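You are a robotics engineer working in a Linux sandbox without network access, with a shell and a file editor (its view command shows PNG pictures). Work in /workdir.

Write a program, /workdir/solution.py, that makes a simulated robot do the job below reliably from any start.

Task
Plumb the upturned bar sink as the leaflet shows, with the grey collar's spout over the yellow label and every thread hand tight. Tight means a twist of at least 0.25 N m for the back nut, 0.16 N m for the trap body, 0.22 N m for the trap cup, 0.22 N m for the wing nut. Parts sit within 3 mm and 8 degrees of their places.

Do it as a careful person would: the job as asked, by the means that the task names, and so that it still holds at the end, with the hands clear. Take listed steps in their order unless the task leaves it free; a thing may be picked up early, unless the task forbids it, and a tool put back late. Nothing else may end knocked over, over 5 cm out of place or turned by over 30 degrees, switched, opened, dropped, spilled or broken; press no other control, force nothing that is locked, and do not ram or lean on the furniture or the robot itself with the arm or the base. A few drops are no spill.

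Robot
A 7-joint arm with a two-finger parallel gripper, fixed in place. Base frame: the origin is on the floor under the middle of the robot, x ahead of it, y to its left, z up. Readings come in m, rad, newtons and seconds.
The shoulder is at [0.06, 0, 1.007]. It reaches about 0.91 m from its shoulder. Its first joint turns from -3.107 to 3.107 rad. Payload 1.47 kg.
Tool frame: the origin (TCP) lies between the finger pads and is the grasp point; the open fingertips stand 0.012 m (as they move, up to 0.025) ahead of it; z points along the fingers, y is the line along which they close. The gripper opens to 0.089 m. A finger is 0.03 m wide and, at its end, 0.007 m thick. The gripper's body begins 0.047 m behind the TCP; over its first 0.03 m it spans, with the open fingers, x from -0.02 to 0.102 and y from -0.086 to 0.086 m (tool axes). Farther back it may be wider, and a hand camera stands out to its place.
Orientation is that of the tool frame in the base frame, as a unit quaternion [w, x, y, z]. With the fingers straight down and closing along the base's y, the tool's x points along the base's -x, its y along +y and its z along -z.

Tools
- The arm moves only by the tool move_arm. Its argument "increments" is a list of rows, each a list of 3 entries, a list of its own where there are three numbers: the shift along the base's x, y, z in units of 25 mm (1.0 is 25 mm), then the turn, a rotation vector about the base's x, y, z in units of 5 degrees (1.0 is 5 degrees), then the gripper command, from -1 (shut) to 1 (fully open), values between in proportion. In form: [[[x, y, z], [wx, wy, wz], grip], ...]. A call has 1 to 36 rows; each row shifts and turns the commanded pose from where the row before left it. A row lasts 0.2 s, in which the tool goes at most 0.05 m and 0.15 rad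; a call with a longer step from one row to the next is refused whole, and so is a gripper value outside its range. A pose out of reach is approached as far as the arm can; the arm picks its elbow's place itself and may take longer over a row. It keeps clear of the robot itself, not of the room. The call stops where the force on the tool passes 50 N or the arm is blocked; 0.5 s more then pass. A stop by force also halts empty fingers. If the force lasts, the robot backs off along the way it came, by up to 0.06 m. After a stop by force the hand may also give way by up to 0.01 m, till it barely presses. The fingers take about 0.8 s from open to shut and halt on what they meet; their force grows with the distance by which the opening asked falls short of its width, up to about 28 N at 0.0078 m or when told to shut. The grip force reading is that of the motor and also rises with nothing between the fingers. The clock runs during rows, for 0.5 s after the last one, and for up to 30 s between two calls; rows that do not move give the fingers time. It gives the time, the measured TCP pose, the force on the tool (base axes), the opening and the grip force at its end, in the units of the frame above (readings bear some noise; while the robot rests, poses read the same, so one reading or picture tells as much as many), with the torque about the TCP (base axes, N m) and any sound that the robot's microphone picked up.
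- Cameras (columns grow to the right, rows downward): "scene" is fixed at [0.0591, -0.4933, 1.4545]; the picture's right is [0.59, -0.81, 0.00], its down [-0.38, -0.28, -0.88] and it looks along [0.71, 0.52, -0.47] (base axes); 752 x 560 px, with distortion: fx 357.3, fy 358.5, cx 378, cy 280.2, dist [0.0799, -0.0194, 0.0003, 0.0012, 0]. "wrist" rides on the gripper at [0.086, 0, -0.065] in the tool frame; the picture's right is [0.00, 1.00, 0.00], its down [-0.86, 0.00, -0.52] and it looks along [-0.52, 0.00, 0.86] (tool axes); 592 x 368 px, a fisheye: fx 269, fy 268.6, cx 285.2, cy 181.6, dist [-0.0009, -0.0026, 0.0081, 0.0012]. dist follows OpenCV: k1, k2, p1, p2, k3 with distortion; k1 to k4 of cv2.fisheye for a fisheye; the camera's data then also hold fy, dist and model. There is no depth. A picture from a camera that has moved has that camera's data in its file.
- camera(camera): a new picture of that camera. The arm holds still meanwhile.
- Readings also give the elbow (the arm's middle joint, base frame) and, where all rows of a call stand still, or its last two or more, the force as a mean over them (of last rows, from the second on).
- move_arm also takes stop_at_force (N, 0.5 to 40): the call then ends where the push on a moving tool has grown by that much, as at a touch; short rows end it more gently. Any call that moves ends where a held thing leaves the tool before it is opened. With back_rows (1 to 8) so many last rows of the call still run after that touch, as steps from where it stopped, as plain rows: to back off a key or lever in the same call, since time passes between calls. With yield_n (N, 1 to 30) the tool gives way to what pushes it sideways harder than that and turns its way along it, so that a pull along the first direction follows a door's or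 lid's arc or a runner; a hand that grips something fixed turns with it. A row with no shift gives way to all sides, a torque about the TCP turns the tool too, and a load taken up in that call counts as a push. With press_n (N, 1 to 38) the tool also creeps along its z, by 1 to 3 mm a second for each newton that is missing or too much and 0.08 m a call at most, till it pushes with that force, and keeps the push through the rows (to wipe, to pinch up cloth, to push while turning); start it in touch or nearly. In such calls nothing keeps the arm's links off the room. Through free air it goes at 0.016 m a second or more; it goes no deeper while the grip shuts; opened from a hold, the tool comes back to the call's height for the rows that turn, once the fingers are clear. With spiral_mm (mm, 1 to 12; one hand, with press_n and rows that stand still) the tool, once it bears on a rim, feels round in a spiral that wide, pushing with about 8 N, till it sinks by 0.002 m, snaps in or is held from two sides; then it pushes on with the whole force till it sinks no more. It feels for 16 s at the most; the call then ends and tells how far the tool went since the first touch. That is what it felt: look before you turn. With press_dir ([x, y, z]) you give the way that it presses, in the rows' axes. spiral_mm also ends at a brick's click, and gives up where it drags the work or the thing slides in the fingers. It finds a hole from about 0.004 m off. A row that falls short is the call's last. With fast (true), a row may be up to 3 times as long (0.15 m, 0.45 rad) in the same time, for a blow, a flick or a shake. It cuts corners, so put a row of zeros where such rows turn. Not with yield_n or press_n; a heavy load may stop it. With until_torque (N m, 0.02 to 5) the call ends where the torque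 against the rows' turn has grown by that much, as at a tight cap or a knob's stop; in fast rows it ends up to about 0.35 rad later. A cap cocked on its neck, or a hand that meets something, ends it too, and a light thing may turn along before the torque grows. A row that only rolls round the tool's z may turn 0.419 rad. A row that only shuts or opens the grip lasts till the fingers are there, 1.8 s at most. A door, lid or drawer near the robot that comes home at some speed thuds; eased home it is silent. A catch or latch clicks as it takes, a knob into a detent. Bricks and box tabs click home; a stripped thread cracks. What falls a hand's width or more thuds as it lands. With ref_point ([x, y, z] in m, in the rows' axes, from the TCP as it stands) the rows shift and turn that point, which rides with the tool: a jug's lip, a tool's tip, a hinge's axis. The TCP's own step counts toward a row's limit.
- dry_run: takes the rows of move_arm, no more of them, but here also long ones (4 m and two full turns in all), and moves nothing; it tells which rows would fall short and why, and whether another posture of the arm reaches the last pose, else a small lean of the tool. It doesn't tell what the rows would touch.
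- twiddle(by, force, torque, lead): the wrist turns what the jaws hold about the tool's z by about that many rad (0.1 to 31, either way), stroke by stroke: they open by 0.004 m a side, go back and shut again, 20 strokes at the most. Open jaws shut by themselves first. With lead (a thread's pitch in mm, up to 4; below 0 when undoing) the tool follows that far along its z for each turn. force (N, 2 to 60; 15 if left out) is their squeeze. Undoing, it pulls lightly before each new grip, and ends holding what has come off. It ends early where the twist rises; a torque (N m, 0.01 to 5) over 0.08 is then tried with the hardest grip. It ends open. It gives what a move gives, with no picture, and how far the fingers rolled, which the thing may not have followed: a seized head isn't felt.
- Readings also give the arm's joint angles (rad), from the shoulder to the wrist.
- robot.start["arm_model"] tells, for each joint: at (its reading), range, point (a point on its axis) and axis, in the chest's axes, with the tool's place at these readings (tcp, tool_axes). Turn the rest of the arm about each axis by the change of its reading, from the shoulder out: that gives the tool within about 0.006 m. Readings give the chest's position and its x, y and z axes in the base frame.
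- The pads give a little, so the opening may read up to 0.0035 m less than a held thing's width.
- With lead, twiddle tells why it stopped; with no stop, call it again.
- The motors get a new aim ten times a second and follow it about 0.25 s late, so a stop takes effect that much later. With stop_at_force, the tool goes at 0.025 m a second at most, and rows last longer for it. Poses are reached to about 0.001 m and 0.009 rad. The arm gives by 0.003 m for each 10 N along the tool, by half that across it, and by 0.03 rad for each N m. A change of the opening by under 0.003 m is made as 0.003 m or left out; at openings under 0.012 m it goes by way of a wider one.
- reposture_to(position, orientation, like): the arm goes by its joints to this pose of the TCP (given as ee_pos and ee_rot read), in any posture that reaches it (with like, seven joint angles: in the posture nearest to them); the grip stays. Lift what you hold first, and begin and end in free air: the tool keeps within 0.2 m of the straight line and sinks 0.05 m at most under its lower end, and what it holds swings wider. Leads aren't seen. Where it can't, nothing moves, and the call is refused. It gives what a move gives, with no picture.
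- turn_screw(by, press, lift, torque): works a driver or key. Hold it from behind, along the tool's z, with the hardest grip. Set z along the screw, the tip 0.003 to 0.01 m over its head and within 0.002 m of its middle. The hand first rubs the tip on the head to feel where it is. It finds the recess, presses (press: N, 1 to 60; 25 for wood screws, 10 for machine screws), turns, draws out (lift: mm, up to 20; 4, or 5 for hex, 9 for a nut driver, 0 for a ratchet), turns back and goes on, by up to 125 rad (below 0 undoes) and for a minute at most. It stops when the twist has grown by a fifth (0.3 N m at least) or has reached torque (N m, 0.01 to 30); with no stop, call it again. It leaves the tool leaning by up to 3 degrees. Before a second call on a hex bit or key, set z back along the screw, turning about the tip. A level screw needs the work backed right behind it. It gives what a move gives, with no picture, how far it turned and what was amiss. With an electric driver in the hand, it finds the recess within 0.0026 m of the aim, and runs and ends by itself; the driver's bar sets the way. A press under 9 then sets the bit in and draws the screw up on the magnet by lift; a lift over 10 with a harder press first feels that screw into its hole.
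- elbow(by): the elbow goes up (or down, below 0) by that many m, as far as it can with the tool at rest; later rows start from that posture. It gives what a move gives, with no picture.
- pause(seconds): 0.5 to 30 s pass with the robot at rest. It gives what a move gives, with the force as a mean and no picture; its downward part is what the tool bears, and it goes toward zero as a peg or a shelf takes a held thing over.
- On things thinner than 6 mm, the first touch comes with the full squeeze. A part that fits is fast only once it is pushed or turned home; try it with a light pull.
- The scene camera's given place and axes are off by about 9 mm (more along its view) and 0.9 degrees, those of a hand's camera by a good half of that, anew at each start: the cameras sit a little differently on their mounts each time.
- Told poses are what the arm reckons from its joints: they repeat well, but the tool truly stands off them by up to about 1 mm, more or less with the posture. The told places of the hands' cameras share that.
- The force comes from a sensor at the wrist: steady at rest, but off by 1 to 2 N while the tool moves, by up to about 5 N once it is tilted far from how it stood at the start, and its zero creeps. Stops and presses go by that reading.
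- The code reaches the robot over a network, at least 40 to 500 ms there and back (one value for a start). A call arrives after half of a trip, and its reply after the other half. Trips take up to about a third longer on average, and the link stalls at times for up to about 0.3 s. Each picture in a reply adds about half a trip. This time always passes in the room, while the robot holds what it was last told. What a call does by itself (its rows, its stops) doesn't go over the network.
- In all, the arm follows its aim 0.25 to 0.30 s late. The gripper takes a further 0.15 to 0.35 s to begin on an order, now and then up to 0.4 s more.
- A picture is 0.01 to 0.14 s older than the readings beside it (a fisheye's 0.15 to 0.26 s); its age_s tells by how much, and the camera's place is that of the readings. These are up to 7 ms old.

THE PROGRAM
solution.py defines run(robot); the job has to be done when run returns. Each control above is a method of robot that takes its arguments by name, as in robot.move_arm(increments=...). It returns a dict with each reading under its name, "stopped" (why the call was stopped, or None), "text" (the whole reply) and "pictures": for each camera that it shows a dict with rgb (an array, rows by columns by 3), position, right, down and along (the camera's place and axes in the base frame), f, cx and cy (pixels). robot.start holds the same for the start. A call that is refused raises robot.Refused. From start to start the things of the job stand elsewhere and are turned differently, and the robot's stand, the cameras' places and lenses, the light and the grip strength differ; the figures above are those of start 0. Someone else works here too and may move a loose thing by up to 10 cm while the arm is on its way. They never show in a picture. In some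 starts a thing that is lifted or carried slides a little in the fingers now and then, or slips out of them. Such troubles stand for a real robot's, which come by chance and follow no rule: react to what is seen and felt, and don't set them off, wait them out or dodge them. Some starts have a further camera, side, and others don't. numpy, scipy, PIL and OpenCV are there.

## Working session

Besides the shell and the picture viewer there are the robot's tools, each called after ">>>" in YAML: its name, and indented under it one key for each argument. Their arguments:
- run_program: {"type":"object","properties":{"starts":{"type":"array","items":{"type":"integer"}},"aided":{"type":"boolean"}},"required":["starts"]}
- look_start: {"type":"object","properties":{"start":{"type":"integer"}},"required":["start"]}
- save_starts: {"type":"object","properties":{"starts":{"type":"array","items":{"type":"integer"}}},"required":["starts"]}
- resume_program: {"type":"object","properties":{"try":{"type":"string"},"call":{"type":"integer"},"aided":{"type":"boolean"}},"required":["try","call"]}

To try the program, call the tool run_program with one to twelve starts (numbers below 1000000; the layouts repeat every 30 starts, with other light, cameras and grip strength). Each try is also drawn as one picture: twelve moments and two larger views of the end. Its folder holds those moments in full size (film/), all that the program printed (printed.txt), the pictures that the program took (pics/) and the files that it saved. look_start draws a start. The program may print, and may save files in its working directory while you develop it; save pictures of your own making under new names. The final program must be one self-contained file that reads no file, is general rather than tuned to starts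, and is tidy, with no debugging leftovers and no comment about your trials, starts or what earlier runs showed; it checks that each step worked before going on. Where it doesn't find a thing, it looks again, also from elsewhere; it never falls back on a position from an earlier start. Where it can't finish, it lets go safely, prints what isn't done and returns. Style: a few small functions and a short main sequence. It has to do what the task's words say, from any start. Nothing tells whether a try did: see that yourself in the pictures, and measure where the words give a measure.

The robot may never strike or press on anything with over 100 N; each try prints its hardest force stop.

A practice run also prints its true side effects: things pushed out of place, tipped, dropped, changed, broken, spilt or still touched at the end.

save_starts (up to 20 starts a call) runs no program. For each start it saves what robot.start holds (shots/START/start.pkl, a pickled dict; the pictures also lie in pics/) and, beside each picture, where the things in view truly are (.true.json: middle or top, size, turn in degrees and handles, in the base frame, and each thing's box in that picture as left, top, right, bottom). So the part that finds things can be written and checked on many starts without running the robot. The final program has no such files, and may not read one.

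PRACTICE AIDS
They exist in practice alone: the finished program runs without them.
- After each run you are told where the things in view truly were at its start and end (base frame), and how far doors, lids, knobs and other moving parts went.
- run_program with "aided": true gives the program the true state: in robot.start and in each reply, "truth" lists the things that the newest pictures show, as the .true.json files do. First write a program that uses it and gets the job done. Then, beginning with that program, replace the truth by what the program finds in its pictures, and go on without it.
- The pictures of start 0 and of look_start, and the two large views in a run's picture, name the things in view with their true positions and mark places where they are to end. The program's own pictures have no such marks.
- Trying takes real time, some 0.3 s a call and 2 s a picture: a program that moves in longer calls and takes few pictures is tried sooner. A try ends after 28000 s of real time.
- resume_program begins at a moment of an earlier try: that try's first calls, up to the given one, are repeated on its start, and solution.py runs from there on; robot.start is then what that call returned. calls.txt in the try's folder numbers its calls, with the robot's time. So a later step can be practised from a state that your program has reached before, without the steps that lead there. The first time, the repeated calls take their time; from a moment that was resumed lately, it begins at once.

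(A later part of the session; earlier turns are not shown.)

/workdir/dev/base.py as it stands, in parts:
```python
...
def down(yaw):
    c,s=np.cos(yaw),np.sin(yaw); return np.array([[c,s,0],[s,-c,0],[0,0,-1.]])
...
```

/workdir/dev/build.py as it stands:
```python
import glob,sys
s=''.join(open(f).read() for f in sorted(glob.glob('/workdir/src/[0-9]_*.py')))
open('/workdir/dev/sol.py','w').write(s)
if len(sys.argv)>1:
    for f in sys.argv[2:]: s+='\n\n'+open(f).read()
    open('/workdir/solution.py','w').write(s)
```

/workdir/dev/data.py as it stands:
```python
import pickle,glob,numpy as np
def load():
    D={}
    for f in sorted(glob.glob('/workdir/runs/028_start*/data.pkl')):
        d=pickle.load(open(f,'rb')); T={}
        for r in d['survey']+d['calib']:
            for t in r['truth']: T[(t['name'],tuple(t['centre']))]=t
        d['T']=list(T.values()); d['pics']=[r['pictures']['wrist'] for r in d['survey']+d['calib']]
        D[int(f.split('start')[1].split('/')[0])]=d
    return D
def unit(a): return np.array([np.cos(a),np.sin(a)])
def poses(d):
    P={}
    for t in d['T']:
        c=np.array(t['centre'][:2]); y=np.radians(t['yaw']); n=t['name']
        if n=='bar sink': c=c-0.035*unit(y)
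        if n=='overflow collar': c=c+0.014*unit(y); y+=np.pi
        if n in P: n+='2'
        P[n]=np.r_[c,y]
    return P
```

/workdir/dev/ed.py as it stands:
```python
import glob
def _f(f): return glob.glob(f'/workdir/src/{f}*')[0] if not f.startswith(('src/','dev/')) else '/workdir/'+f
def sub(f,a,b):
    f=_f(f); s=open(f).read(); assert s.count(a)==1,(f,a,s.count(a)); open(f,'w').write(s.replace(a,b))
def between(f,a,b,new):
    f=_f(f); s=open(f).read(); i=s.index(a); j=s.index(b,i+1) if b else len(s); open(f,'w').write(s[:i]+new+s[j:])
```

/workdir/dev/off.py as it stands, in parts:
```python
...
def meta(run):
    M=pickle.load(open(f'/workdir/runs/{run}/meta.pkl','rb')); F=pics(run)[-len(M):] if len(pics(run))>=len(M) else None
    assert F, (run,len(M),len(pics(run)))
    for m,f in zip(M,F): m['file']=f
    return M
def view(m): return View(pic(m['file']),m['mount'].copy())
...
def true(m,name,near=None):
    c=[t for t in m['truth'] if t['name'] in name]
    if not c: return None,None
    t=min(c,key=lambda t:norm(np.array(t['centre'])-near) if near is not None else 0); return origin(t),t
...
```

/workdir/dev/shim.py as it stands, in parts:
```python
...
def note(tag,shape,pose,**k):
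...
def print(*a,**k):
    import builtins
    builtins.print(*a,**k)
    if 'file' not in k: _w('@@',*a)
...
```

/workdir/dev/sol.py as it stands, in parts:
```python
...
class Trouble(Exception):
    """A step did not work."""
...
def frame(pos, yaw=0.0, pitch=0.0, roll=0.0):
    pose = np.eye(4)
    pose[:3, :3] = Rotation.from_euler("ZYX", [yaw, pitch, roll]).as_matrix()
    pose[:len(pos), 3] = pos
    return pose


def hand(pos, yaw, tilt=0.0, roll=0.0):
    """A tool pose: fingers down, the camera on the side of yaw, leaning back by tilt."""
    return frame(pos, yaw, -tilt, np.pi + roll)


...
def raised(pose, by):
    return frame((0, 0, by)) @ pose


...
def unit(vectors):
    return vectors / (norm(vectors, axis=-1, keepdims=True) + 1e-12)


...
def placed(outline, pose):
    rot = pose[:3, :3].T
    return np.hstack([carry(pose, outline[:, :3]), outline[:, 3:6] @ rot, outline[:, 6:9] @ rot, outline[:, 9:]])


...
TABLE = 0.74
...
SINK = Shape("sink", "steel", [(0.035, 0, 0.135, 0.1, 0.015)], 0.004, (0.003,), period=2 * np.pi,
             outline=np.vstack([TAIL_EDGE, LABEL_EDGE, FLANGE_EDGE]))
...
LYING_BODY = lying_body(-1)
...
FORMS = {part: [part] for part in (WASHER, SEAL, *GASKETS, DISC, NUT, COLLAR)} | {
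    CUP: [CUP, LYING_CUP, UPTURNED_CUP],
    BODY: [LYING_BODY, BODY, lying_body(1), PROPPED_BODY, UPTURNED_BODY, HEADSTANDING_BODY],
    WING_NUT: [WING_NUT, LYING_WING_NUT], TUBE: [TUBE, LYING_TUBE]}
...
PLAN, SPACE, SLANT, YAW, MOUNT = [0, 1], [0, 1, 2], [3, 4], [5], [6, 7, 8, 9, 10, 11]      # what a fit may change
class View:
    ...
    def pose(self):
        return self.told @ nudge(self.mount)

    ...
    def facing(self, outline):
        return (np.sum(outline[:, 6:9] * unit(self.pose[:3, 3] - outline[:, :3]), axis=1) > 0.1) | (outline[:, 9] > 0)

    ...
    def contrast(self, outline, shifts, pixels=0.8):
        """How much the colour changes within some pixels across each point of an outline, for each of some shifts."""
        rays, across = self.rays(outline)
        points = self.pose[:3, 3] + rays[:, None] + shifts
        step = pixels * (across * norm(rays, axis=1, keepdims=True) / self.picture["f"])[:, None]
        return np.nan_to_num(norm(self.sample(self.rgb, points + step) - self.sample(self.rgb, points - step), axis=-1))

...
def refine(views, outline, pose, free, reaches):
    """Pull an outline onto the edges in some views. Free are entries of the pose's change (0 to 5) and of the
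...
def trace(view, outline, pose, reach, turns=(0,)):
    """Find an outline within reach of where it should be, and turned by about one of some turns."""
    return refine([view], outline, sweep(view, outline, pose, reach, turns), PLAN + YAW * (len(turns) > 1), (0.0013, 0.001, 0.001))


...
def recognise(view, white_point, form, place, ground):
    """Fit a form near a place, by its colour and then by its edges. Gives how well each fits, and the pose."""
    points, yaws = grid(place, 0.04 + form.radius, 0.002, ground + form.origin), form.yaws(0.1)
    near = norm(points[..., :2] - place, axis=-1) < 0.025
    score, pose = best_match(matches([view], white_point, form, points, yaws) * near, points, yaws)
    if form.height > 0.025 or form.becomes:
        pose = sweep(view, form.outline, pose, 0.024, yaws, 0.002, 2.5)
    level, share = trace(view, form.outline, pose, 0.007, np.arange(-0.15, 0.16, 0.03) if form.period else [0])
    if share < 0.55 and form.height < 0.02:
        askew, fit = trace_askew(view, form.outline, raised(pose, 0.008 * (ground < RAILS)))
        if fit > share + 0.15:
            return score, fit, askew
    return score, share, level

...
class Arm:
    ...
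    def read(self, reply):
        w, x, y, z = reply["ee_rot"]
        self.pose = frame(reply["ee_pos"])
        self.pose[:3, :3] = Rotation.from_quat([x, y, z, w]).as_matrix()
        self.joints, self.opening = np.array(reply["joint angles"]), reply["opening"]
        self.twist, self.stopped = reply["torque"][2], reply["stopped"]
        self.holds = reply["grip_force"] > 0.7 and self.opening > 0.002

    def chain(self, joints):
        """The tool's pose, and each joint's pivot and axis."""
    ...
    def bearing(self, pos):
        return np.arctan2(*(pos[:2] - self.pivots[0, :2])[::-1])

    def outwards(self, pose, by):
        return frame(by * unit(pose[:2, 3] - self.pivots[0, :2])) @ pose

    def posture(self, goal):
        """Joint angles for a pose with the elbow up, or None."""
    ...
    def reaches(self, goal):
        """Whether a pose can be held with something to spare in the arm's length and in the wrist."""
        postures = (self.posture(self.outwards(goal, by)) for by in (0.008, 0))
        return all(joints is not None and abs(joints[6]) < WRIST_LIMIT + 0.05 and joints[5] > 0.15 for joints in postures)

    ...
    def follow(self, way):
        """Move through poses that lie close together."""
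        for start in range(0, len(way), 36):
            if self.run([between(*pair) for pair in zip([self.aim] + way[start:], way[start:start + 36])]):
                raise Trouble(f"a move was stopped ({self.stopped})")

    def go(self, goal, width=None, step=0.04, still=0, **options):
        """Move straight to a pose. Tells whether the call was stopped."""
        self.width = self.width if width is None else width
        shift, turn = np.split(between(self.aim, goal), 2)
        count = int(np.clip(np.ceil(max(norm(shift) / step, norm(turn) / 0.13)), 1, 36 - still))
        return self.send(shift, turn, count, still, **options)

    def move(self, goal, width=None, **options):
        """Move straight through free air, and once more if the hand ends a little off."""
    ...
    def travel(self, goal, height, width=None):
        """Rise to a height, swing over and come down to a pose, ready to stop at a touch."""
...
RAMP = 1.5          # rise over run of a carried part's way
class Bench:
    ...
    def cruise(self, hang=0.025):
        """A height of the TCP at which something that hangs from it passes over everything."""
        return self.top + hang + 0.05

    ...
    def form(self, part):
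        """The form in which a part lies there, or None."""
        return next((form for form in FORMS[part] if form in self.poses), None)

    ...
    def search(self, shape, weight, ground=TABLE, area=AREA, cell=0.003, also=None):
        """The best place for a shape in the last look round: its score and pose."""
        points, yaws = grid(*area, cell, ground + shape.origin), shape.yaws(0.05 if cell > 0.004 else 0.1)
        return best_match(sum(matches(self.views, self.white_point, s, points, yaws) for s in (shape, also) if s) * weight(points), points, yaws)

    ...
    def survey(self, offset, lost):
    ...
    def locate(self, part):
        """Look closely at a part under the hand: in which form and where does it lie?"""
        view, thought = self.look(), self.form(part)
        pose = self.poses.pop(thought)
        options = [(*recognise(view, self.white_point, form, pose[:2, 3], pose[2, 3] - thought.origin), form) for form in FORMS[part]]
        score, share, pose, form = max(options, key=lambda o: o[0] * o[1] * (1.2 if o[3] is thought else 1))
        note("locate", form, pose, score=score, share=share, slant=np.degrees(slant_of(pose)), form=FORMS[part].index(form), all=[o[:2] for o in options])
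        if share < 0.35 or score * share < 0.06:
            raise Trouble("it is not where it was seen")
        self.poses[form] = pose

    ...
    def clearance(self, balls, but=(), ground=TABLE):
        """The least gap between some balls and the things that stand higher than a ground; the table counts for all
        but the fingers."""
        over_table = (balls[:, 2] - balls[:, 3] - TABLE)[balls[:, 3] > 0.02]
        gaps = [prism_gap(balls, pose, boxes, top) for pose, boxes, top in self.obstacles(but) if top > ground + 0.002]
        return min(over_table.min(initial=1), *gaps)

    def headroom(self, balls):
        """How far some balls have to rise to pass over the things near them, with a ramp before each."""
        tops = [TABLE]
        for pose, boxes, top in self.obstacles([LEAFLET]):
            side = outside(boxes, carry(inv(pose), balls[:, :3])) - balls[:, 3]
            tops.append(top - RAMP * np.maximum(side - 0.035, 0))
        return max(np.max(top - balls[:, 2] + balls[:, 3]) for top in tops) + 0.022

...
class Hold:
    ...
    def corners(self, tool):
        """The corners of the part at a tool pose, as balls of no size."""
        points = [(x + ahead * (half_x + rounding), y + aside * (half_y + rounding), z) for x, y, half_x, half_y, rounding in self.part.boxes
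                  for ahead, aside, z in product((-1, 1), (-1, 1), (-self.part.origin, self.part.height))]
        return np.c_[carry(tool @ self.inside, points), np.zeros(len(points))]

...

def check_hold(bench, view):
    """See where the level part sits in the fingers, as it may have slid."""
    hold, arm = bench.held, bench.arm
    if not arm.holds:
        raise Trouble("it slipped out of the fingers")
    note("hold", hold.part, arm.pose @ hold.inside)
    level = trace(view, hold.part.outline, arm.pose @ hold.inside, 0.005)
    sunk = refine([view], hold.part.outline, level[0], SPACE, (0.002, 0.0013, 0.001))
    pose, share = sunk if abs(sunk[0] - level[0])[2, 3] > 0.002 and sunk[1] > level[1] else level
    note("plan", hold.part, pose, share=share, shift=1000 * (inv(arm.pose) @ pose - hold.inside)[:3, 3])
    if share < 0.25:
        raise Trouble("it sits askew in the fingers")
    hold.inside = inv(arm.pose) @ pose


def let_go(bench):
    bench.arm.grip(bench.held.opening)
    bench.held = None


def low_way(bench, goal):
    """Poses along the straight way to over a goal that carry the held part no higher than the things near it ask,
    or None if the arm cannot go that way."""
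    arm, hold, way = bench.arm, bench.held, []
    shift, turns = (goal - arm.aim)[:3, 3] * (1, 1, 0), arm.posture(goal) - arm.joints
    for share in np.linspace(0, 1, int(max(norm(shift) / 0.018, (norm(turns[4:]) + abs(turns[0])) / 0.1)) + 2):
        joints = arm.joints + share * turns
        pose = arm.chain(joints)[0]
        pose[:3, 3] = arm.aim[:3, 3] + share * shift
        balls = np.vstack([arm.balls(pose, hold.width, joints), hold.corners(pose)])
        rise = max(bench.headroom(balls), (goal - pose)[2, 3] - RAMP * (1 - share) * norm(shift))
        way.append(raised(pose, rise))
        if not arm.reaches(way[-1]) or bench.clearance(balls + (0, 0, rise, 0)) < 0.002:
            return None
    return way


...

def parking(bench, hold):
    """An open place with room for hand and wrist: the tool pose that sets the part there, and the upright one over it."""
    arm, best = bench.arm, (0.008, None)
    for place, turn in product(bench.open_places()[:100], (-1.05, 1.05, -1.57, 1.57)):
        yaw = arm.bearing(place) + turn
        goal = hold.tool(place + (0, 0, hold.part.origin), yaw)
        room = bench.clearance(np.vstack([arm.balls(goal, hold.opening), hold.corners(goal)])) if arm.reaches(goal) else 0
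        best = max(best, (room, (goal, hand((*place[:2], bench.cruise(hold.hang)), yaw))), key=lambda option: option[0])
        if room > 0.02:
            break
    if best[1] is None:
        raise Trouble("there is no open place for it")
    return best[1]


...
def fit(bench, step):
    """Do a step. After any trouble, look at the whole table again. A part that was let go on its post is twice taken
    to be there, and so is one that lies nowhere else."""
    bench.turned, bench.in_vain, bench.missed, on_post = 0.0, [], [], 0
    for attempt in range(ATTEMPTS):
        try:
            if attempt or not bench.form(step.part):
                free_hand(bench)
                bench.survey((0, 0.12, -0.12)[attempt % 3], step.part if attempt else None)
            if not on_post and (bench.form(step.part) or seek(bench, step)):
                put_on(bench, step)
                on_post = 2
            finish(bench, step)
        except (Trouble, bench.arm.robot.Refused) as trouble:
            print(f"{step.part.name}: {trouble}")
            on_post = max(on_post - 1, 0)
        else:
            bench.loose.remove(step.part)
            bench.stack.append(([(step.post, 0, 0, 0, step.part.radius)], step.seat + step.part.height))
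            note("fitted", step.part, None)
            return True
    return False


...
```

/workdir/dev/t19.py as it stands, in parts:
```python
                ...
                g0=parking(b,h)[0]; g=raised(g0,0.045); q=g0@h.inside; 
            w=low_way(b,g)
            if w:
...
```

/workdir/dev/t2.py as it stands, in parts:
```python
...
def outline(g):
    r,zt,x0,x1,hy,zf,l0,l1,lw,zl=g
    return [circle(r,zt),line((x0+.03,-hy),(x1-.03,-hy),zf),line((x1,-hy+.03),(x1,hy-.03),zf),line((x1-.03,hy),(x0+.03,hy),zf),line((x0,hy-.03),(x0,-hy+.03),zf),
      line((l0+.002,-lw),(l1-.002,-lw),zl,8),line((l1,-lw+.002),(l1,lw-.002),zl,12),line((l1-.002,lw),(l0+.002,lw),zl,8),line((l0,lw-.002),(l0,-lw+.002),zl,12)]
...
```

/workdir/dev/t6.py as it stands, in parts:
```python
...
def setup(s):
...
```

```bash
cd /workdir; cat > dev/t22.py <<'E'
import glob,re,numpy as np,collections
rows=collections.defaultdict(list)
f=lambda l:np.array(re.search(r'ERR \[(.*?)\]',l).group(1).split(),float)
for d in sorted(glob.glob('/workdir/runs/03[4-9]*/log.txt')+glob.glob('/workdir/runs/04*/log.txt')):
    L=[l for l in open(d) if l.startswith(('## hold','## plan','## track'))]
    for t,a,b in zip(L,L[1:],L[2:]):
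        if a.startswith('## hold') and b.startswith('## plan') and 'ERR' in a and 'shift' in b:
            sh=np.array(re.search(r'shift=\[(.*?)\]',b).group(1).replace(',',' ').split(),float)
            if abs(sh[2])<0.5: rows[a[8:a.index(' at')].strip()].append([np.linalg.norm(x[:2]) for x in (f(a),f(b),f(a)-f(t),f(b)-f(t),(f(a)+f(b))/2-f(t),sh)])
for k,v in rows.items(): v=np.array(v); print(f'{k:20}',len(v),'rms',np.sqrt((v**2).mean(0)).round(2),'max',v.max(0).round(1))
E
python3 dev/t22.py; cat dev/off.py
```

```text
blue washer          29 rms [0.84 0.92 1.02 0.88 0.88 0.74] max [2.5 2.2 1.9 1.8 1.6 2.5]
clamp disc           27 rms [0.85 0.8  1.15 1.03 1.06 0.58] max [1.4 1.6 2.1 1.7 1.9 1.1]
wing nut             24 rms [0.95 0.87 1.19 0.92 1.01 0.69] max [1.8 1.9 2.3 1.9 1.9 1.3]
overflow collar      22 rms [0.9  0.93 0.76 0.83 0.76 0.49] max [1.6 1.7 1.6 1.6 1.2 0.9]
back nut             18 rms [0.86 0.93 0.69 0.71 0.67 0.41] max [1.4 1.7 1.6 1.3 1.3 0.7]
trap body            9 rms [1.28 1.14 2.08 2.2  2.13 0.5 ] max [1.7 1.6 5.  5.5 5.3 0.9]
lower black gasket   17 rms [0.92 0.82 1.25 0.86 0.98 0.88] max [1.6 1.3 3.4 1.8 2.6 1.9]
upper black gasket   13 rms [0.94 0.96 0.89 0.87 0.81 0.69] max [1.5 1.8 1.5 1.6 1.5 1.3]
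red seal             8 rms [0.69 0.74 0.86 0.68 0.66 0.79] max [1.  1.2 1.5 1.2 1.3 1.6]
dip tube             8 rms [0.68 0.52 0.83 0.73 0.76 0.4 ] max [1.  0.9 1.  1.1 1.  0.7]
trap cup             8 rms [0.69 0.77 0.96 0.91 0.9  0.53] max [0.9 1.4 1.8 1.5 1.6 0.7]
# offline access to the pictures of a run
import sys,glob,json,pickle,os
sys.path.insert(0,'/workdir/dev')
from sol import *
import sol
from PIL import Image,ImageDraw
sol.note=lambda *a,**k:None
def pic(f):
    d=json.load(open(f[:-3]+'json')); d['rgb']=np.array(Image.open(f).convert('RGB')); return d
def pics(run): return [f for f in sorted(glob.glob(f'/workdir/runs/{run}/pics/*_wrist.png'),key=lambda f:int(os.path.basename(f).split('_')[0])) if '/000_' not in f]
def project(view,points):
    seen,l=carry(inv(view.pose),points),view.picture
    r=np.hypot(seen[...,0],seen[...,1])+1e-9; a=np.arctan2(r,seen[...,2]); s=a*np.polyval([*l['dist'][::-1],1.0],a**2)/r
    return np.c_[l['f']*s*seen[...,0]+l['cx'],l['fy']*s*seen[...,1]+l['cy']]
def draw(view,outs,crop=None,k=3,text='',size=200):
    px=[project(view,view.pose[:3,3]+view.rays(o[view.facing(o)])[0]) for o in outs]
    if crop is None:
        c=(px[0].min(0)+px[0].max(0))/2; crop=(int(c[0]-size/2),int(c[1]-size/2),int(c[0]+size/2),int(c[1]+size/2))
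    m=Image.fromarray(view.picture['rgb']).crop(crop); m=m.resize((int(m.width*k),int(m.height*k)),Image.BICUBIC); d=ImageDraw.Draw(m)
    for p,c in zip(px,('red','lime','cyan','yellow')):
        for x,y in (p+0.5-crop[:2])*k: d.ellipse((x-1,y-1,x+1,y+1),fill=c)
    d.text((3,3),text,fill='yellow'); return m
def save(ims,cols,out='/tmp/a.png'):
    w=max(m.width for m in ims);h=max(m.height for m in ims)
    W=Image.new('RGB',(w*cols,h*((len(ims)+cols-1)//cols)))
    for i,m in enumerate(ims): W.paste(m,(w*(i%cols),h*(i//cols)))
    W.save(out)
def meta(run):
    M=pickle.load(open(f'/workdir/runs/{run}/meta.pkl','rb')); F=pics(run)[-len(M):] if len(pics(run))>=len(M) else None
    assert F, (run,len(M),len(pics(run)))
    for m,f in zip(M,F): m['file']=f
    return M
def view(m): return View(pic(m['file']),m['mount'].copy())
def origin(t):
    c=np.array(t['centre'],float); y=np.radians(t['yaw']); u=np.array([np.cos(y),np.sin(y),0]); v=np.array([-u[1],u[0],0])
    if t['name']=='bar sink': return frame(c-0.035*u-(0,0,0.078),y)
    if t['name']=='overflow collar': return frame(c+0.014*u-(0,0,0.009),y+np.pi)
    if t['name']=='trap body': return frame(c-0.016*u-0.037*v+(0,0,0.003),y+np.pi/2) if t['tilt']>45 else frame(c-0.016*v-(0,0,0.037),y+np.pi)
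    return frame(c-(0,0,t['size'][2]/2),y)
def true(m,name,near=None):
    c=[t for t in m['truth'] if t['name'] in name]
    if not c: return None,None
    t=min(c,key=lambda t:norm(np.array(t['centre'])-near) if near is not None else 0); return origin(t),t
def part_of(held):
    name,lying,_=held
    return LYING_BODY if lying else BODY if name=='trap body' else next(p for p in SEARCH_ORDER if p.name==name)
```

```bash
cd /workdir/dev; cat > t23.py <<'E'
from off import *
import collections
def new(view,outline,pose):
    sunk,_=refine([view],outline,max((raised(pose,-d) for d in np.arange(-0.003,0.009,0.001)),key=lambda p:supp(view,outline,p)),[2],(0.0013,0.001))
    return trace(view,outline,sunk if abs(sunk-pose)[2,3]>0.0025 else pose,0.003)
def supp(view,outline,p):
    s=placed(outline,p); s=s[view.facing(s)]
    return np.sqrt(np.minimum(view.contrast(s,np.zeros((1,3))),60)).mean()
def new2(view,outline,pose):
    level=trace(view,outline,pose,0.005)
    shift=norm((level[0]-pose)[:3,3])
    if shift<0.0018: return level
    return min((trace(view,outline,raised(pose,-d),0.005) for d in np.arange(-0.002,0.009,0.001)),key=lambda o:norm((o[0]-pose)[:2,3]))
def new3(view,outline,pose):
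    level,share=trace(view,outline,pose,0.006)
    ray=unit(level[:3,3]+(0,0,np.mean(outline[:,2].max()))-view.pose[:3,3]); shift=(level-pose)[:3,3]
    along=-shift[:2]@ray[:2]/(ray[:2]@ray[:2])
    return (trace(view,outline,frame(along*ray)@level,0.001) if abs(along*ray[2])>0.0025 else (level,share))
def old(view,outline,pose):
    level=trace(view,outline,pose,0.005)
    sunk=refine([view],outline,level[0],SPACE,(0.002,0.0013,0.001))
    return sunk if abs(sunk[0]-level[0])[2,3]>0.002 and sunk[1]>level[1] else level
R=collections.defaultdict(list)
for run in sorted(os.path.basename(d) for d in glob.glob('/workdir/runs/0[34]*') if os.path.exists(d+'/meta.pkl') and os.path.basename(d)>='037'):
    try: M=meta(run)
    except Exception as e: continue
    for i,m in enumerate(M):
        if m['held'] and 'line_up' in m['who'] and not(i+1<len(M) and 'line_up' in M[i+1]['who']):
            part=next(p for p in FORMS if p.name==m['held'][0]); pose=m['pose']@m['held'][2]
            o,t=true(m,part.name,pose[:3,3])
            if o is None or t['tilt']>8: continue
            v=view(m)
            for slide in (0,0.003,0.006):
                for f in (old,new,new2,new3):
                    p,s=f(v,part.outline,raised(pose,slide)); e=1000*(p-o)[:3,3]; R[slide,f.__name__].append((norm(e[:2]),abs(e[2]),s))
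for k,v in R.items():
    v=np.array(v); print(k,len(v),'rms',np.sqrt((v**2).mean(0)).round(2),'>1.8:',(v[:,0]>1.8).sum(),'>2.5:',(v[:,0]>2.5).sum(),'z>2:',(v[:,1]>2).sum(),'share<.25',(v[:,2]<.25).sum())
E
time python3 t23.py
```

```text
(0, 'old') 164 rms [0.93 0.74 0.56] >1.8: 11 >2.5: 0 z>2: 8 share<.25 0
(0, 'new') 164 rms [0.86 0.43 0.54] >1.8: 5 >2.5: 1 z>2: 1 share<.25 0
(0, 'new2') 164 rms [0.86 0.44 0.54] >1.8: 5 >2.5: 1 z>2: 1 share<.25 0
(0, 'new3') 164 rms [0.88 0.45 0.54] >1.8: 6 >2.5: 1 z>2: 1 share<.25 0
(0.003, 'old') 164 rms [1.51 1.3  0.57] >1.8: 24 >2.5: 10 z>2: 23 share<.25 1
(0.003, 'new') 164 rms [1.4  1.35 0.52] >1.8: 29 >2.5: 17 z>2: 32 share<.25 1
(0.003, 'new2') 164 rms [1.01 0.99 0.53] >1.8: 11 >2.5: 2 z>2: 11 share<.25 0
(0.003, 'new3') 164 rms [2.11 2.31 0.45] >1.8: 82 >2.5: 47 z>2: 95 share<.25 1
(0.006, 'old') 164 rms [3.56 3.76 0.47] >1.8: 69 >2.5: 58 z>2: 75 share<.25 33
(0.006, 'new') 164 rms [0.82 0.59 0.54] >1.8: 2 >2.5: 0 z>2: 0 share<.25 0
(0.006, 'new2') 164 rms [0.88 1.69 0.53] >1.8: 5 >2.5: 0 z>2: 7 share<.25 5
(0.006, 'new3') 164 rms [1.63 1.96 0.48] >1.8: 42 >2.5: 16 z>2: 23 share<.25 5
real	2m28.020s
user	2m23.350s
sys	0m0.573s
```

```bash
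cd /workdir/dev; python3 - <<'E'
s=open('t23.py').read()
s=s.replace("for f in (old,new,new2,new3):\n                    p,s=f(v,part.outline,raised(pose,slide)); e=1000*(p-o)[:3,3]; R[slide,f.__name__].append((norm(e[:2]),abs(e[2]),s))",
"""P=raised(pose,slide); fits=[trace(v,part.outline,raised(P,-d),0.004) for d in np.arange(-0.002,0.0095,0.002)]
                for wz,ws in ((0.2,0.004),(0.3,0.004),(0.4,0.004),(0.3,0.008),(0.4,0.008),(0.3,0.002)):
                    p,s=min(fits,key=lambda f:norm((f[0]-P)[:2,3])+wz*abs(f[0]-P)[2,3]-ws*f[1]); e=1000*(p-o)[:3,3]; R[wz,ws,slide].append((norm(e[:2]),abs(e[2]),s))""").replace('R.items()','sorted(R.items())')
open('t23b.py','w').write(s)
E
time python3 t23b.py
```

```text
(0.2, 0.004, 0) 164 rms [0.86 0.51 0.54] >1.8: 5 >2.5: 1 z>2: 2 share<.25 0
(0.2, 0.004, 0.003) 164 rms [1.11 1.03 0.52] >1.8: 9 >2.5: 2 z>2: 3 share<.25 0
(0.2, 0.004, 0.006) 164 rms [0.92 1.54 0.54] >1.8: 7 >2.5: 1 z>2: 9 share<.25 4
(0.3, 0.002, 0) 164 rms [0.84 0.45 0.54] >1.8: 5 >2.5: 1 z>2: 0 share<.25 0
(0.3, 0.002, 0.003) 164 rms [1.13 1.18 0.5 ] >1.8: 12 >2.5: 2 z>2: 5 share<.25 1
(0.3, 0.002, 0.006) 164 rms [0.96 2.76 0.51] >1.8: 6 >2.5: 1 z>2: 24 share<.25 16
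(0.3, 0.004, 0) 164 rms [0.85 0.41 0.54] >1.8: 5 >2.5: 1 z>2: 0 share<.25 0
(0.3, 0.004, 0.003) 164 rms [1.1  1.16 0.52] >1.8: 10 >2.5: 2 z>2: 4 share<.25 1
(0.3, 0.004, 0.006) 164 rms [0.95 2.01 0.53] >1.8: 7 >2.5: 1 z>2: 14 share<.25 7
(0.3, 0.008, 0) 164 rms [0.89 0.56 0.56] >1.8: 7 >2.5: 1 z>2: 3 share<.25 0
(0.3, 0.008, 0.003) 164 rms [1.11 1.   0.53] >1.8: 10 >2.5: 2 z>2: 1 share<.25 0
(0.3, 0.008, 0.006) 164 rms [0.95 1.01 0.55] >1.8: 8 >2.5: 1 z>2: 7 share<.25 1
(0.4, 0.004, 0) 164 rms [0.85 0.41 0.54] >1.8: 5 >2.5: 1 z>2: 0 share<.25 0
(0.4, 0.004, 0.003) 164 rms [1.12 1.16 0.5 ] >1.8: 12 >2.5: 2 z>2: 5 share<.25 1
(0.4, 0.004, 0.006) 164 rms [1.01 2.47 0.52] >1.8: 9 >2.5: 3 z>2: 22 share<.25 11
(0.4, 0.008, 0) 164 rms [0.88 0.53 0.56] >1.8: 6 >2.5: 1 z>2: 3 share<.25 0
(0.4, 0.008, 0.003) 164 rms [1.11 1.15 0.53] >1.8: 10 >2.5: 2 z>2: 4 share<.25 1
(0.4, 0.008, 0.006) 164 rms [0.95 1.29 0.55] >1.8: 8 >2.5: 1 z>2: 11 share<.25 2
real	1m5.131s
user	1m4.065s
sys	0m0.348s
```

```bash
cd /workdir/dev; cat > t24.py <<'E'
import glob,re,numpy as np
for d in sorted(glob.glob('/workdir/runs/0[3-9]*/log.txt')):
    for l in open(d):
        if l.startswith('## locate') and 'all=' in l and 'ERR' in l:
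            a=np.array(eval(re.search(r'all=(\[\[.*?\]\])',l).group(1)))
            if len(a)<2: continue
            e=np.array(re.search(r'ERR \[(.*?)\]',l).group(1).split(),float); f=int(re.search(r'form=(\d)',l).group(1))
            v=a[:,0]*a[:,1]**2; o=np.argsort(-v)
            if o[0]!=f or v[o[1]]>0.65*v[o[0]]: print(d[14:-8],l[10:22],'chose',f,'sq',o[0],round(v[o[1]]/v[o[0]],2),a.tolist(),e,l.split('tilt')[1].strip())
E
python3 t24.py | cut -c1-230
```

```text
040_start192 trap body sc chose 0 sq 1 0.98 [[0.42, 0.33], [0.38, 0.35], [0.41, 0.31], [0.44, 0.22], [0.36, 0.2]] [10.3  9.8 -9. ] 180
040_start192 trap body sc chose 0 sq 2 0.73 [[0.24, 0.21], [0.23, 0.19], [0.25, 0.24], [0.23, 0.1], [0.18, 0.1]] [-301.5  -29.4   -9. ] 180
040_start192 trap body sc chose 1 sq 0 1.0 [[0.01, 0.18], [0.01, 0.16], [0.01, 0.18], [0.0, 0.1], [0.0, 0.14]] [-316.1  -10.5  -37. ] 180
040_start192 trap body sc chose 2 sq 2 0.8 [[0.44, 0.28], [0.4, 0.28], [0.48, 0.3], [0.4, 0.21], [0.23, 0.35]] [41.6  3.  -9. ] 180
040_start192 trap body sc chose 2 sq 2 0.9 [[0.14, 0.19], [0.13, 0.21], [0.11, 0.24], [0.13, 0.18], [0.12, 0.14]] [-308.4 -179.5   -9. ] 180
040_start192 trap body sc chose 1 sq 1 0.71 [[0.37, 0.21], [0.37, 0.33], [0.35, 0.26], [0.39, 0.27], [0.33, 0.29]] [ 23.8  14.5 -37. ] 180
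040_start192 trap body sc chose 4 sq 4 0.72 [[0.01, 0.14], [0.06, 0.22], [0.01, 0.24], [0.01, 0.13], [0.14, 0.17]] [-216.6   60.1  -37. ] 180
040_start192 trap body sc chose 0 sq 1 0.85 [[0.23, 0.23], [0.23, 0.25], [0.21, 0.22], [0.15, 0.2], [0.04, 0.22]] [-314.  -145.4   -9. ] 180
040_start218 trap body sc chose 0 sq 0 0.69 [[0.2, 0.32], [0.24, 0.2], [0.21, 0.26], [0.18, 0.17], [0.16, 0.15]] [-198.4  102.4    3. ] 90
040_start218 trap body sc chose 2 sq 2 0.79 [[0.26, 0.2], [0.3, 0.24], [0.31, 0.36], [0.31, 0.32], [0.26, 0.22]] [-150.5  127.8    3. ] 90
040_start218 trap body sc chose 0 sq 3 0.99 [[0.31, 0.32], [0.29, 0.22], [0.31, 0.24], [0.2, 0.4], [0.1, 0.22]] [-116.5  125.4    3. ] 90
040_start218 trap body sc chose 2 sq 0 0.74 [[0.51, 0.64], [0.46, 0.21], [0.53, 0.54], [0.42, 0.23], [0.23, 0.24]] [0.  0.3 3. ] 90
040_start218 trap body sc chose 1 sq 0 0.91 [[0.19, 0.3], [0.27, 0.24], [0.2, 0.25], [0.2, 0.18], [0.29, 0.19]] [-204.4  152.3  -25. ] 90
040_start218 trap body sc chose 0 sq 4 0.94 [[0.1, 0.23], [0.12, 0.17], [0.1, 0.19], [0.09, 0.13], [0.09, 0.25]] [-204.9 -269.3    3. ] 90
040_start218 trap body sc chose 0 sq 2 0.94 [[0.44, 0.24], [0.27, 0.23], [0.4, 0.26], [0.35, 0.25], [0.1, 0.21]] [  0.8 -37.8   3. ] 90
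040_start218 trap body sc chose 0 sq 0 0.84 [[0.59, 0.2], [0.47, 0.16], [0.61, 0.18], [0.54, 0.12], [0.28, 0.2]] [57.4 -0.8  3. ] 90
042_start232 dip tube sco chose 1 sq 0 0.49 [[0.26, 0.78], [0.48, 0.4]] [24.2 26.5 16.5] 0
042_start232 dip tube sco chose 1 sq 1 0.87 [[0.31, 0.62], [0.57, 0.49]] [20.2 47.3 26.4] 0
```

```bash
cd /workdir/dev; cat > p.py <<'E'
from ed import *
sub('4_',"key=lambda o: o[0] * o[1] * (1.2 if o[3] is thought else 1))","key=lambda o: o[0] * o[1] ** 3 * (1.2 if o[3] is thought else 1))")
sub('2_',"if share < 0.55 and form.height < 0.02:","if share < 0.55 and form.height < 0.02 and not form.becomes:")
between('5_',"def check_hold","def let_go",'''def check_hold(bench, view):
    """See where the level part sits in the fingers, as it may have slid down."""
    hold, arm = bench.held, bench.arm
    if not arm.holds:
        raise Trouble("it slipped out of the fingers")
    taken = arm.pose @ hold.inside
    note("hold", hold.part, taken)
    fits = [trace(view, hold.part.outline, raised(taken, -slid), 0.004) for slid in np.arange(-0.002, 0.009, 0.002)]
    pose, share = min(fits, key=lambda fit: norm((fit[0] - taken)[:2, 3]) + 0.3 * abs(fit[0] - taken)[2, 3] - 0.008 * fit[1])
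    note("plan", hold.part, pose, share=share, shift=1000 * (inv(arm.pose) @ pose - hold.inside)[:3, 3])
    if share < 0.25:
        raise Trouble("it sits askew in the fingers")
    hold.inside = inv(arm.pose) @ pose


''')
sub('6_',"bench.survey((0, 0.12, -0.12)[attempt % 3], step.part if attempt else None)","bench.survey((0, 0.12, -0.12)[attempt % 3], step.part if attempt and not bench.form(step.part) else None)")
between('5_',"def low_way","def parking",'''def low_way(bench, goal, bow):
    """Poses that carry the held part to over a goal, no higher than the things near it ask and bowing in towards the
    robot by some way, or None if the arm cannot go like that."""
    arm, hold, way = bench.arm, bench.held, []
    shift, turns = (goal - arm.aim)[:3, 3] * (1, 1, 0), arm.posture(goal) - arm.joints
    for share in np.linspace(0, 1, int(max((norm(shift) + 2 * bow) / 0.018, (norm(turns[4:]) + abs(turns[0])) / 0.1)) + 2):
        joints = arm.joints + share * turns
        pose = arm.chain(joints)[0]
        pose[:3, 3] = arm.aim[:3, 3] + share * shift
        pose = arm.outwards(pose, -bow * np.sin(np.pi * share))
        balls = np.vstack([arm.balls(pose, hold.width, joints), hold.corners(pose)])
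        rise = max(bench.headroom(balls), (goal - pose)[2, 3] - RAMP * (1 - share) * norm(shift))
        way.append(raised(pose, rise))
        if not arm.reaches(way[-1]) or bench.clearance(balls + (0, 0, rise, 0)) < 0.002:
            return None
    return way


def bring(bench, *goals):
    """Take the hand to the last of some poses: low if it carries a part, else high and by way of them all."""
    arm, hold = bench.arm, bench.held
    way = hold and next((way for bow in (0, 0.1, 0.2) if (way := low_way(bench, goals[-1], bow))), None)
    note("way", SINK, goals[-1], low=[round(p[2, 3], 3) for p in (way or [])[::4]], j=arm.joints)
    if way:
        arm.go(way[0], step=0.025)
        arm.follow(way[1:])
        note("way", SINK, goals[-1], j=arm.joints - arm.posture(goals[-1]))
        arm.move(goals[-1], stop_at_force=8)
    else:
        for goal in goals:
            arm.travel(goal, bench.cruise(hold.hang if hold else 0.025))


''')
sub('5_',"next((way for bow in (0, 0.1, 0.2) if (way := low_way(bench, goals[-1], bow))), None)","next(filter(None, (low_way(bench, goals[-1], bow) for bow in (0, 0.1, 0.2))), None)")
sub('dev/t19.py',"w=low_way(b,g)","w=next(filter(None,(low_way(b,g,bow) for bow in (0,0.1,0.2))),None)")
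E
python3 p.py; python3 build.py; python3 t19.py 17 18 27; grep "way sink j" ../runs/042*/log.txt | sed 's/ at .*//; s/.*start//' | awk -F'[][,]' '{m=0; for(i=2;i<=8;i++){v=$i<0?-$i:$i; if(v>m)m=v}; if(m>0.35) print}'
```

```text
17 was:3,11,17/28 dis:4,5,18/35 nut:6,7,18/36 gas:3,4,19/43 col:2,4,20/53 gas:2,9,19/36 nut*:2,5,5/12 nut:2,8,20/42 bod*:3,11,16/40 bod:2,10,20/57 sea:2,9,24/43 tub:3,9,26/44 cup:13,15,29/39 5
18 was:8,11,17/48 dis:7,12,18/32 nut*:5,4,5/14 nut:2,8,18/34 gas:3,11,19/36 col*:4,4,5/27 col:3,4,20/52 gas:11,11,19/32 nut*:7,5,16/73 nut:8,8,20/47 bod*:4,8,11/20 bod:8,3,20/55 sea:6,14,24/42 tub*:2,3,5/17 tub:2,4,26/51 cup:2,2,29/63 9
27 dis:8,4,18/33 nut:8,5,18/31 gas:3,11,19/36 col*:HIGH col:7,8,20/64 gas:11,12,19/33 nut*:2,4,5/34 nut:2,4,20/47 bod*:3,7,8/19 bod:2,6,20/51 sea:6,14,24/43 tub:4,11,26/39 cup:2,8,29/47 8
228/log.txt:## way sink j=[0.53, 0.02, -0.56, -0.0, 0.1, 0.0, -0.07]
228/log.txt:## way sink j=[0.35, 0.01, -0.37, -0.0, 0.06, 0.01, -0.05]
228/log.txt:## way sink j=[0.53, 0.11, -0.68, 0.01, 0.65, 0.0, -0.39]
228/log.txt:## way sink j=[-0.5, 0.03, 0.55, 0.0, -0.12, 0.0, 0.09]
228/log.txt:## way sink j=[-0.61, 0.05, 0.7, 0.05, -0.26, -0.36, 0.08]
229/log.txt:## way sink j=[0.85, 0.12, -0.88, 0.03, 0.68, -0.06, -0.48]
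229/log.txt:## way sink j=[-0.51, 0.11, 0.59, 0.0, -0.27, -0.34, 0.03]
229/log.txt:## way sink j=[-0.38, 0.01, 0.4, -0.0, -0.03, 0.0, 0.02]
230/log.txt:## way sink j=[0.43, -0.01, -0.43, 0.0, -0.03, -0.0, 0.02]
230/log.txt:## way sink j=[0.37, 0.04, -0.42, -0.0, 0.33, -0.01, -0.21]
230/log.txt:## way sink j=[-0.63, -0.01, 0.62, 0.0, 0.04, -0.0, -0.03]
230/log.txt:## way sink j=[0.3, -0.01, -0.39, -0.01, 0.36, 0.01, -0.23]
230/log.txt:## way sink j=[-0.78, 0.21, 0.89, 0.07, -0.65, -0.37, 0.35]
230/log.txt:## way sink j=[-0.48, -0.0, 0.47, -0.01, 0.02, 0.0, -0.02]
232/log.txt:## way sink j=[-0.63, 0.02, 0.65, -0.01, -0.05, 0.0, 0.04]
232/log.txt:## way sink j=[-0.68, 0.01, 0.7, 0.01, -0.04, -0.0, 0.04]
232/log.txt:## way sink j=[0.47, 0.11, -0.61, 0.02, 0.62, -0.06, -0.35]
232/log.txt:## way sink j=[-0.25, 0.04, 0.43, -0.02, -0.28, 0.03, 0.13]
232/log.txt:## way sink j=[0.64, 0.21, -0.84, 0.07, 0.87, -0.28, -0.47]
232/log.txt:## way sink j=[-0.32, 0.05, 0.4, -0.01, -0.21, -0.22, 0.01]
233/log.txt:## way sink j=[0.44, 0.01, -0.45, 0.0, 0.04, 0.01, -0.03]
233/log.txt:## way sink j=[-0.85, 0.63, 1.32, 0.11, -1.33, -0.84, 0.49]
237/log.txt:## way sink j=[0.47, 0.01, -0.48, 0.0, 0.04, -0.0, -0.04]
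```

```bash
cd /workdir/dev; cat > t25.py <<'E'
from t6 import *
import re,glob
for d in sorted(glob.glob('/workdir/runs/'+sys.argv[1]+'*/log.txt')):
    s=int(re.search(r'start(\d+)',d).group(1)); b=setup(s%30); arm=b.arm; L=open(d).read().split('\n')
    for i,l in enumerate(L):
        if l.startswith('## way sink j=') and 'set_aside' in L[i-1] and int(re.search(r' t(\d+) ',L[i-1]).group(1))>50:
            dj=np.array(eval(re.search(r'j=(\[.*?\])',l).group(1))); pos=np.array(re.search(r'at \[(.*?)\]',l).group(1).split(),float)
            j7=float(re.search(r' j(-?[\d.]+) ',L[i-1]).group(1)); t=int(re.search(r' t(\d+) ',L[i-1]).group(1))
            c=[hand(pos,arm.bearing(pos)+k,np.radians(t)) for k in (-1.05,1.05,-1.57,1.57)]
            g=min((x for x in c if arm.posture(x) is not None),key=lambda x:abs(arm.posture(x)[6]+dj[6]-j7)); j=arm.posture(g)
            for jj in (j,j+dj):
                B=arm.balls(raised(g,-0.045),0.06,jj)[-18:]; print(s,np.round(jj,2),'poserr',np.round(norm(between(arm.chain(jj)[0],g)),3),'lowest',np.round((B[:,2]-B[:,3]).reshape(3,6).min(1)-TABLE,3),'elbow',np.round(B[0,:3],2),'room',round(b.clearance(B,(LYING_BODY,)),3))
E
python3 t25.py 042
```

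```text
228 [-0.88  0.67  0.    2.03  1.62  1.55 -2.69] poserr 0.0 lowest [0.1   0.078 0.031] elbow [ 0.2  -0.17  1.16] room 0.031
228 [-1.49  0.72  0.7   2.08  1.36  1.19 -2.61] poserr 0.035 lowest [0.097 0.072 0.031] elbow [ 0.11 -0.23  1.13] room 0.031
229 [-0.79  0.7   0.    1.96  1.64  1.54 -2.67] poserr 0.0 lowest [0.099 0.076 0.031] elbow [ 0.22 -0.16  1.15] room 0.031
229 [-1.3   0.81  0.59  1.96  1.37  1.2  -2.64] poserr 0.012 lowest [0.1   0.076 0.031] elbow [ 0.15 -0.22  1.13] room 0.031
230 [-0.85  0.59  0.    2.18  1.57  1.57 -2.77] poserr 0.0 lowest [0.101 0.083 0.03 ] elbow [ 0.2  -0.15  1.18] room 0.03
230 [-0.9   0.59  0.04  2.18  1.55  1.55 -2.77] poserr 0.009 lowest [0.102 0.084 0.03 ] elbow [ 0.19 -0.15  1.18] room 0.03
232 [-0.93  0.8   0.    1.79  1.67  1.51 -2.58] poserr 0.001 lowest [0.095 0.069 0.031] elbow [ 0.21 -0.2   1.13] room 0.031
232 [-1.25  0.85  0.4   1.78  1.46  1.29 -2.57] poserr 0.012 lowest [0.095 0.068 0.031] elbow [ 0.16 -0.23  1.12] room 0.031
233 [-0.3   0.9   0.    1.6   1.69  1.48 -2.5 ] poserr 0.0 lowest [0.092 0.062 0.031] elbow [ 0.31 -0.08  1.1 ] room 0.03
233 [-1.15  1.53  1.32  1.71  0.36  0.64 -2.01] poserr 0.039 lowest [0.063 0.017 0.031] elbow [ 0.23 -0.26  0.93] room 0.0
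```

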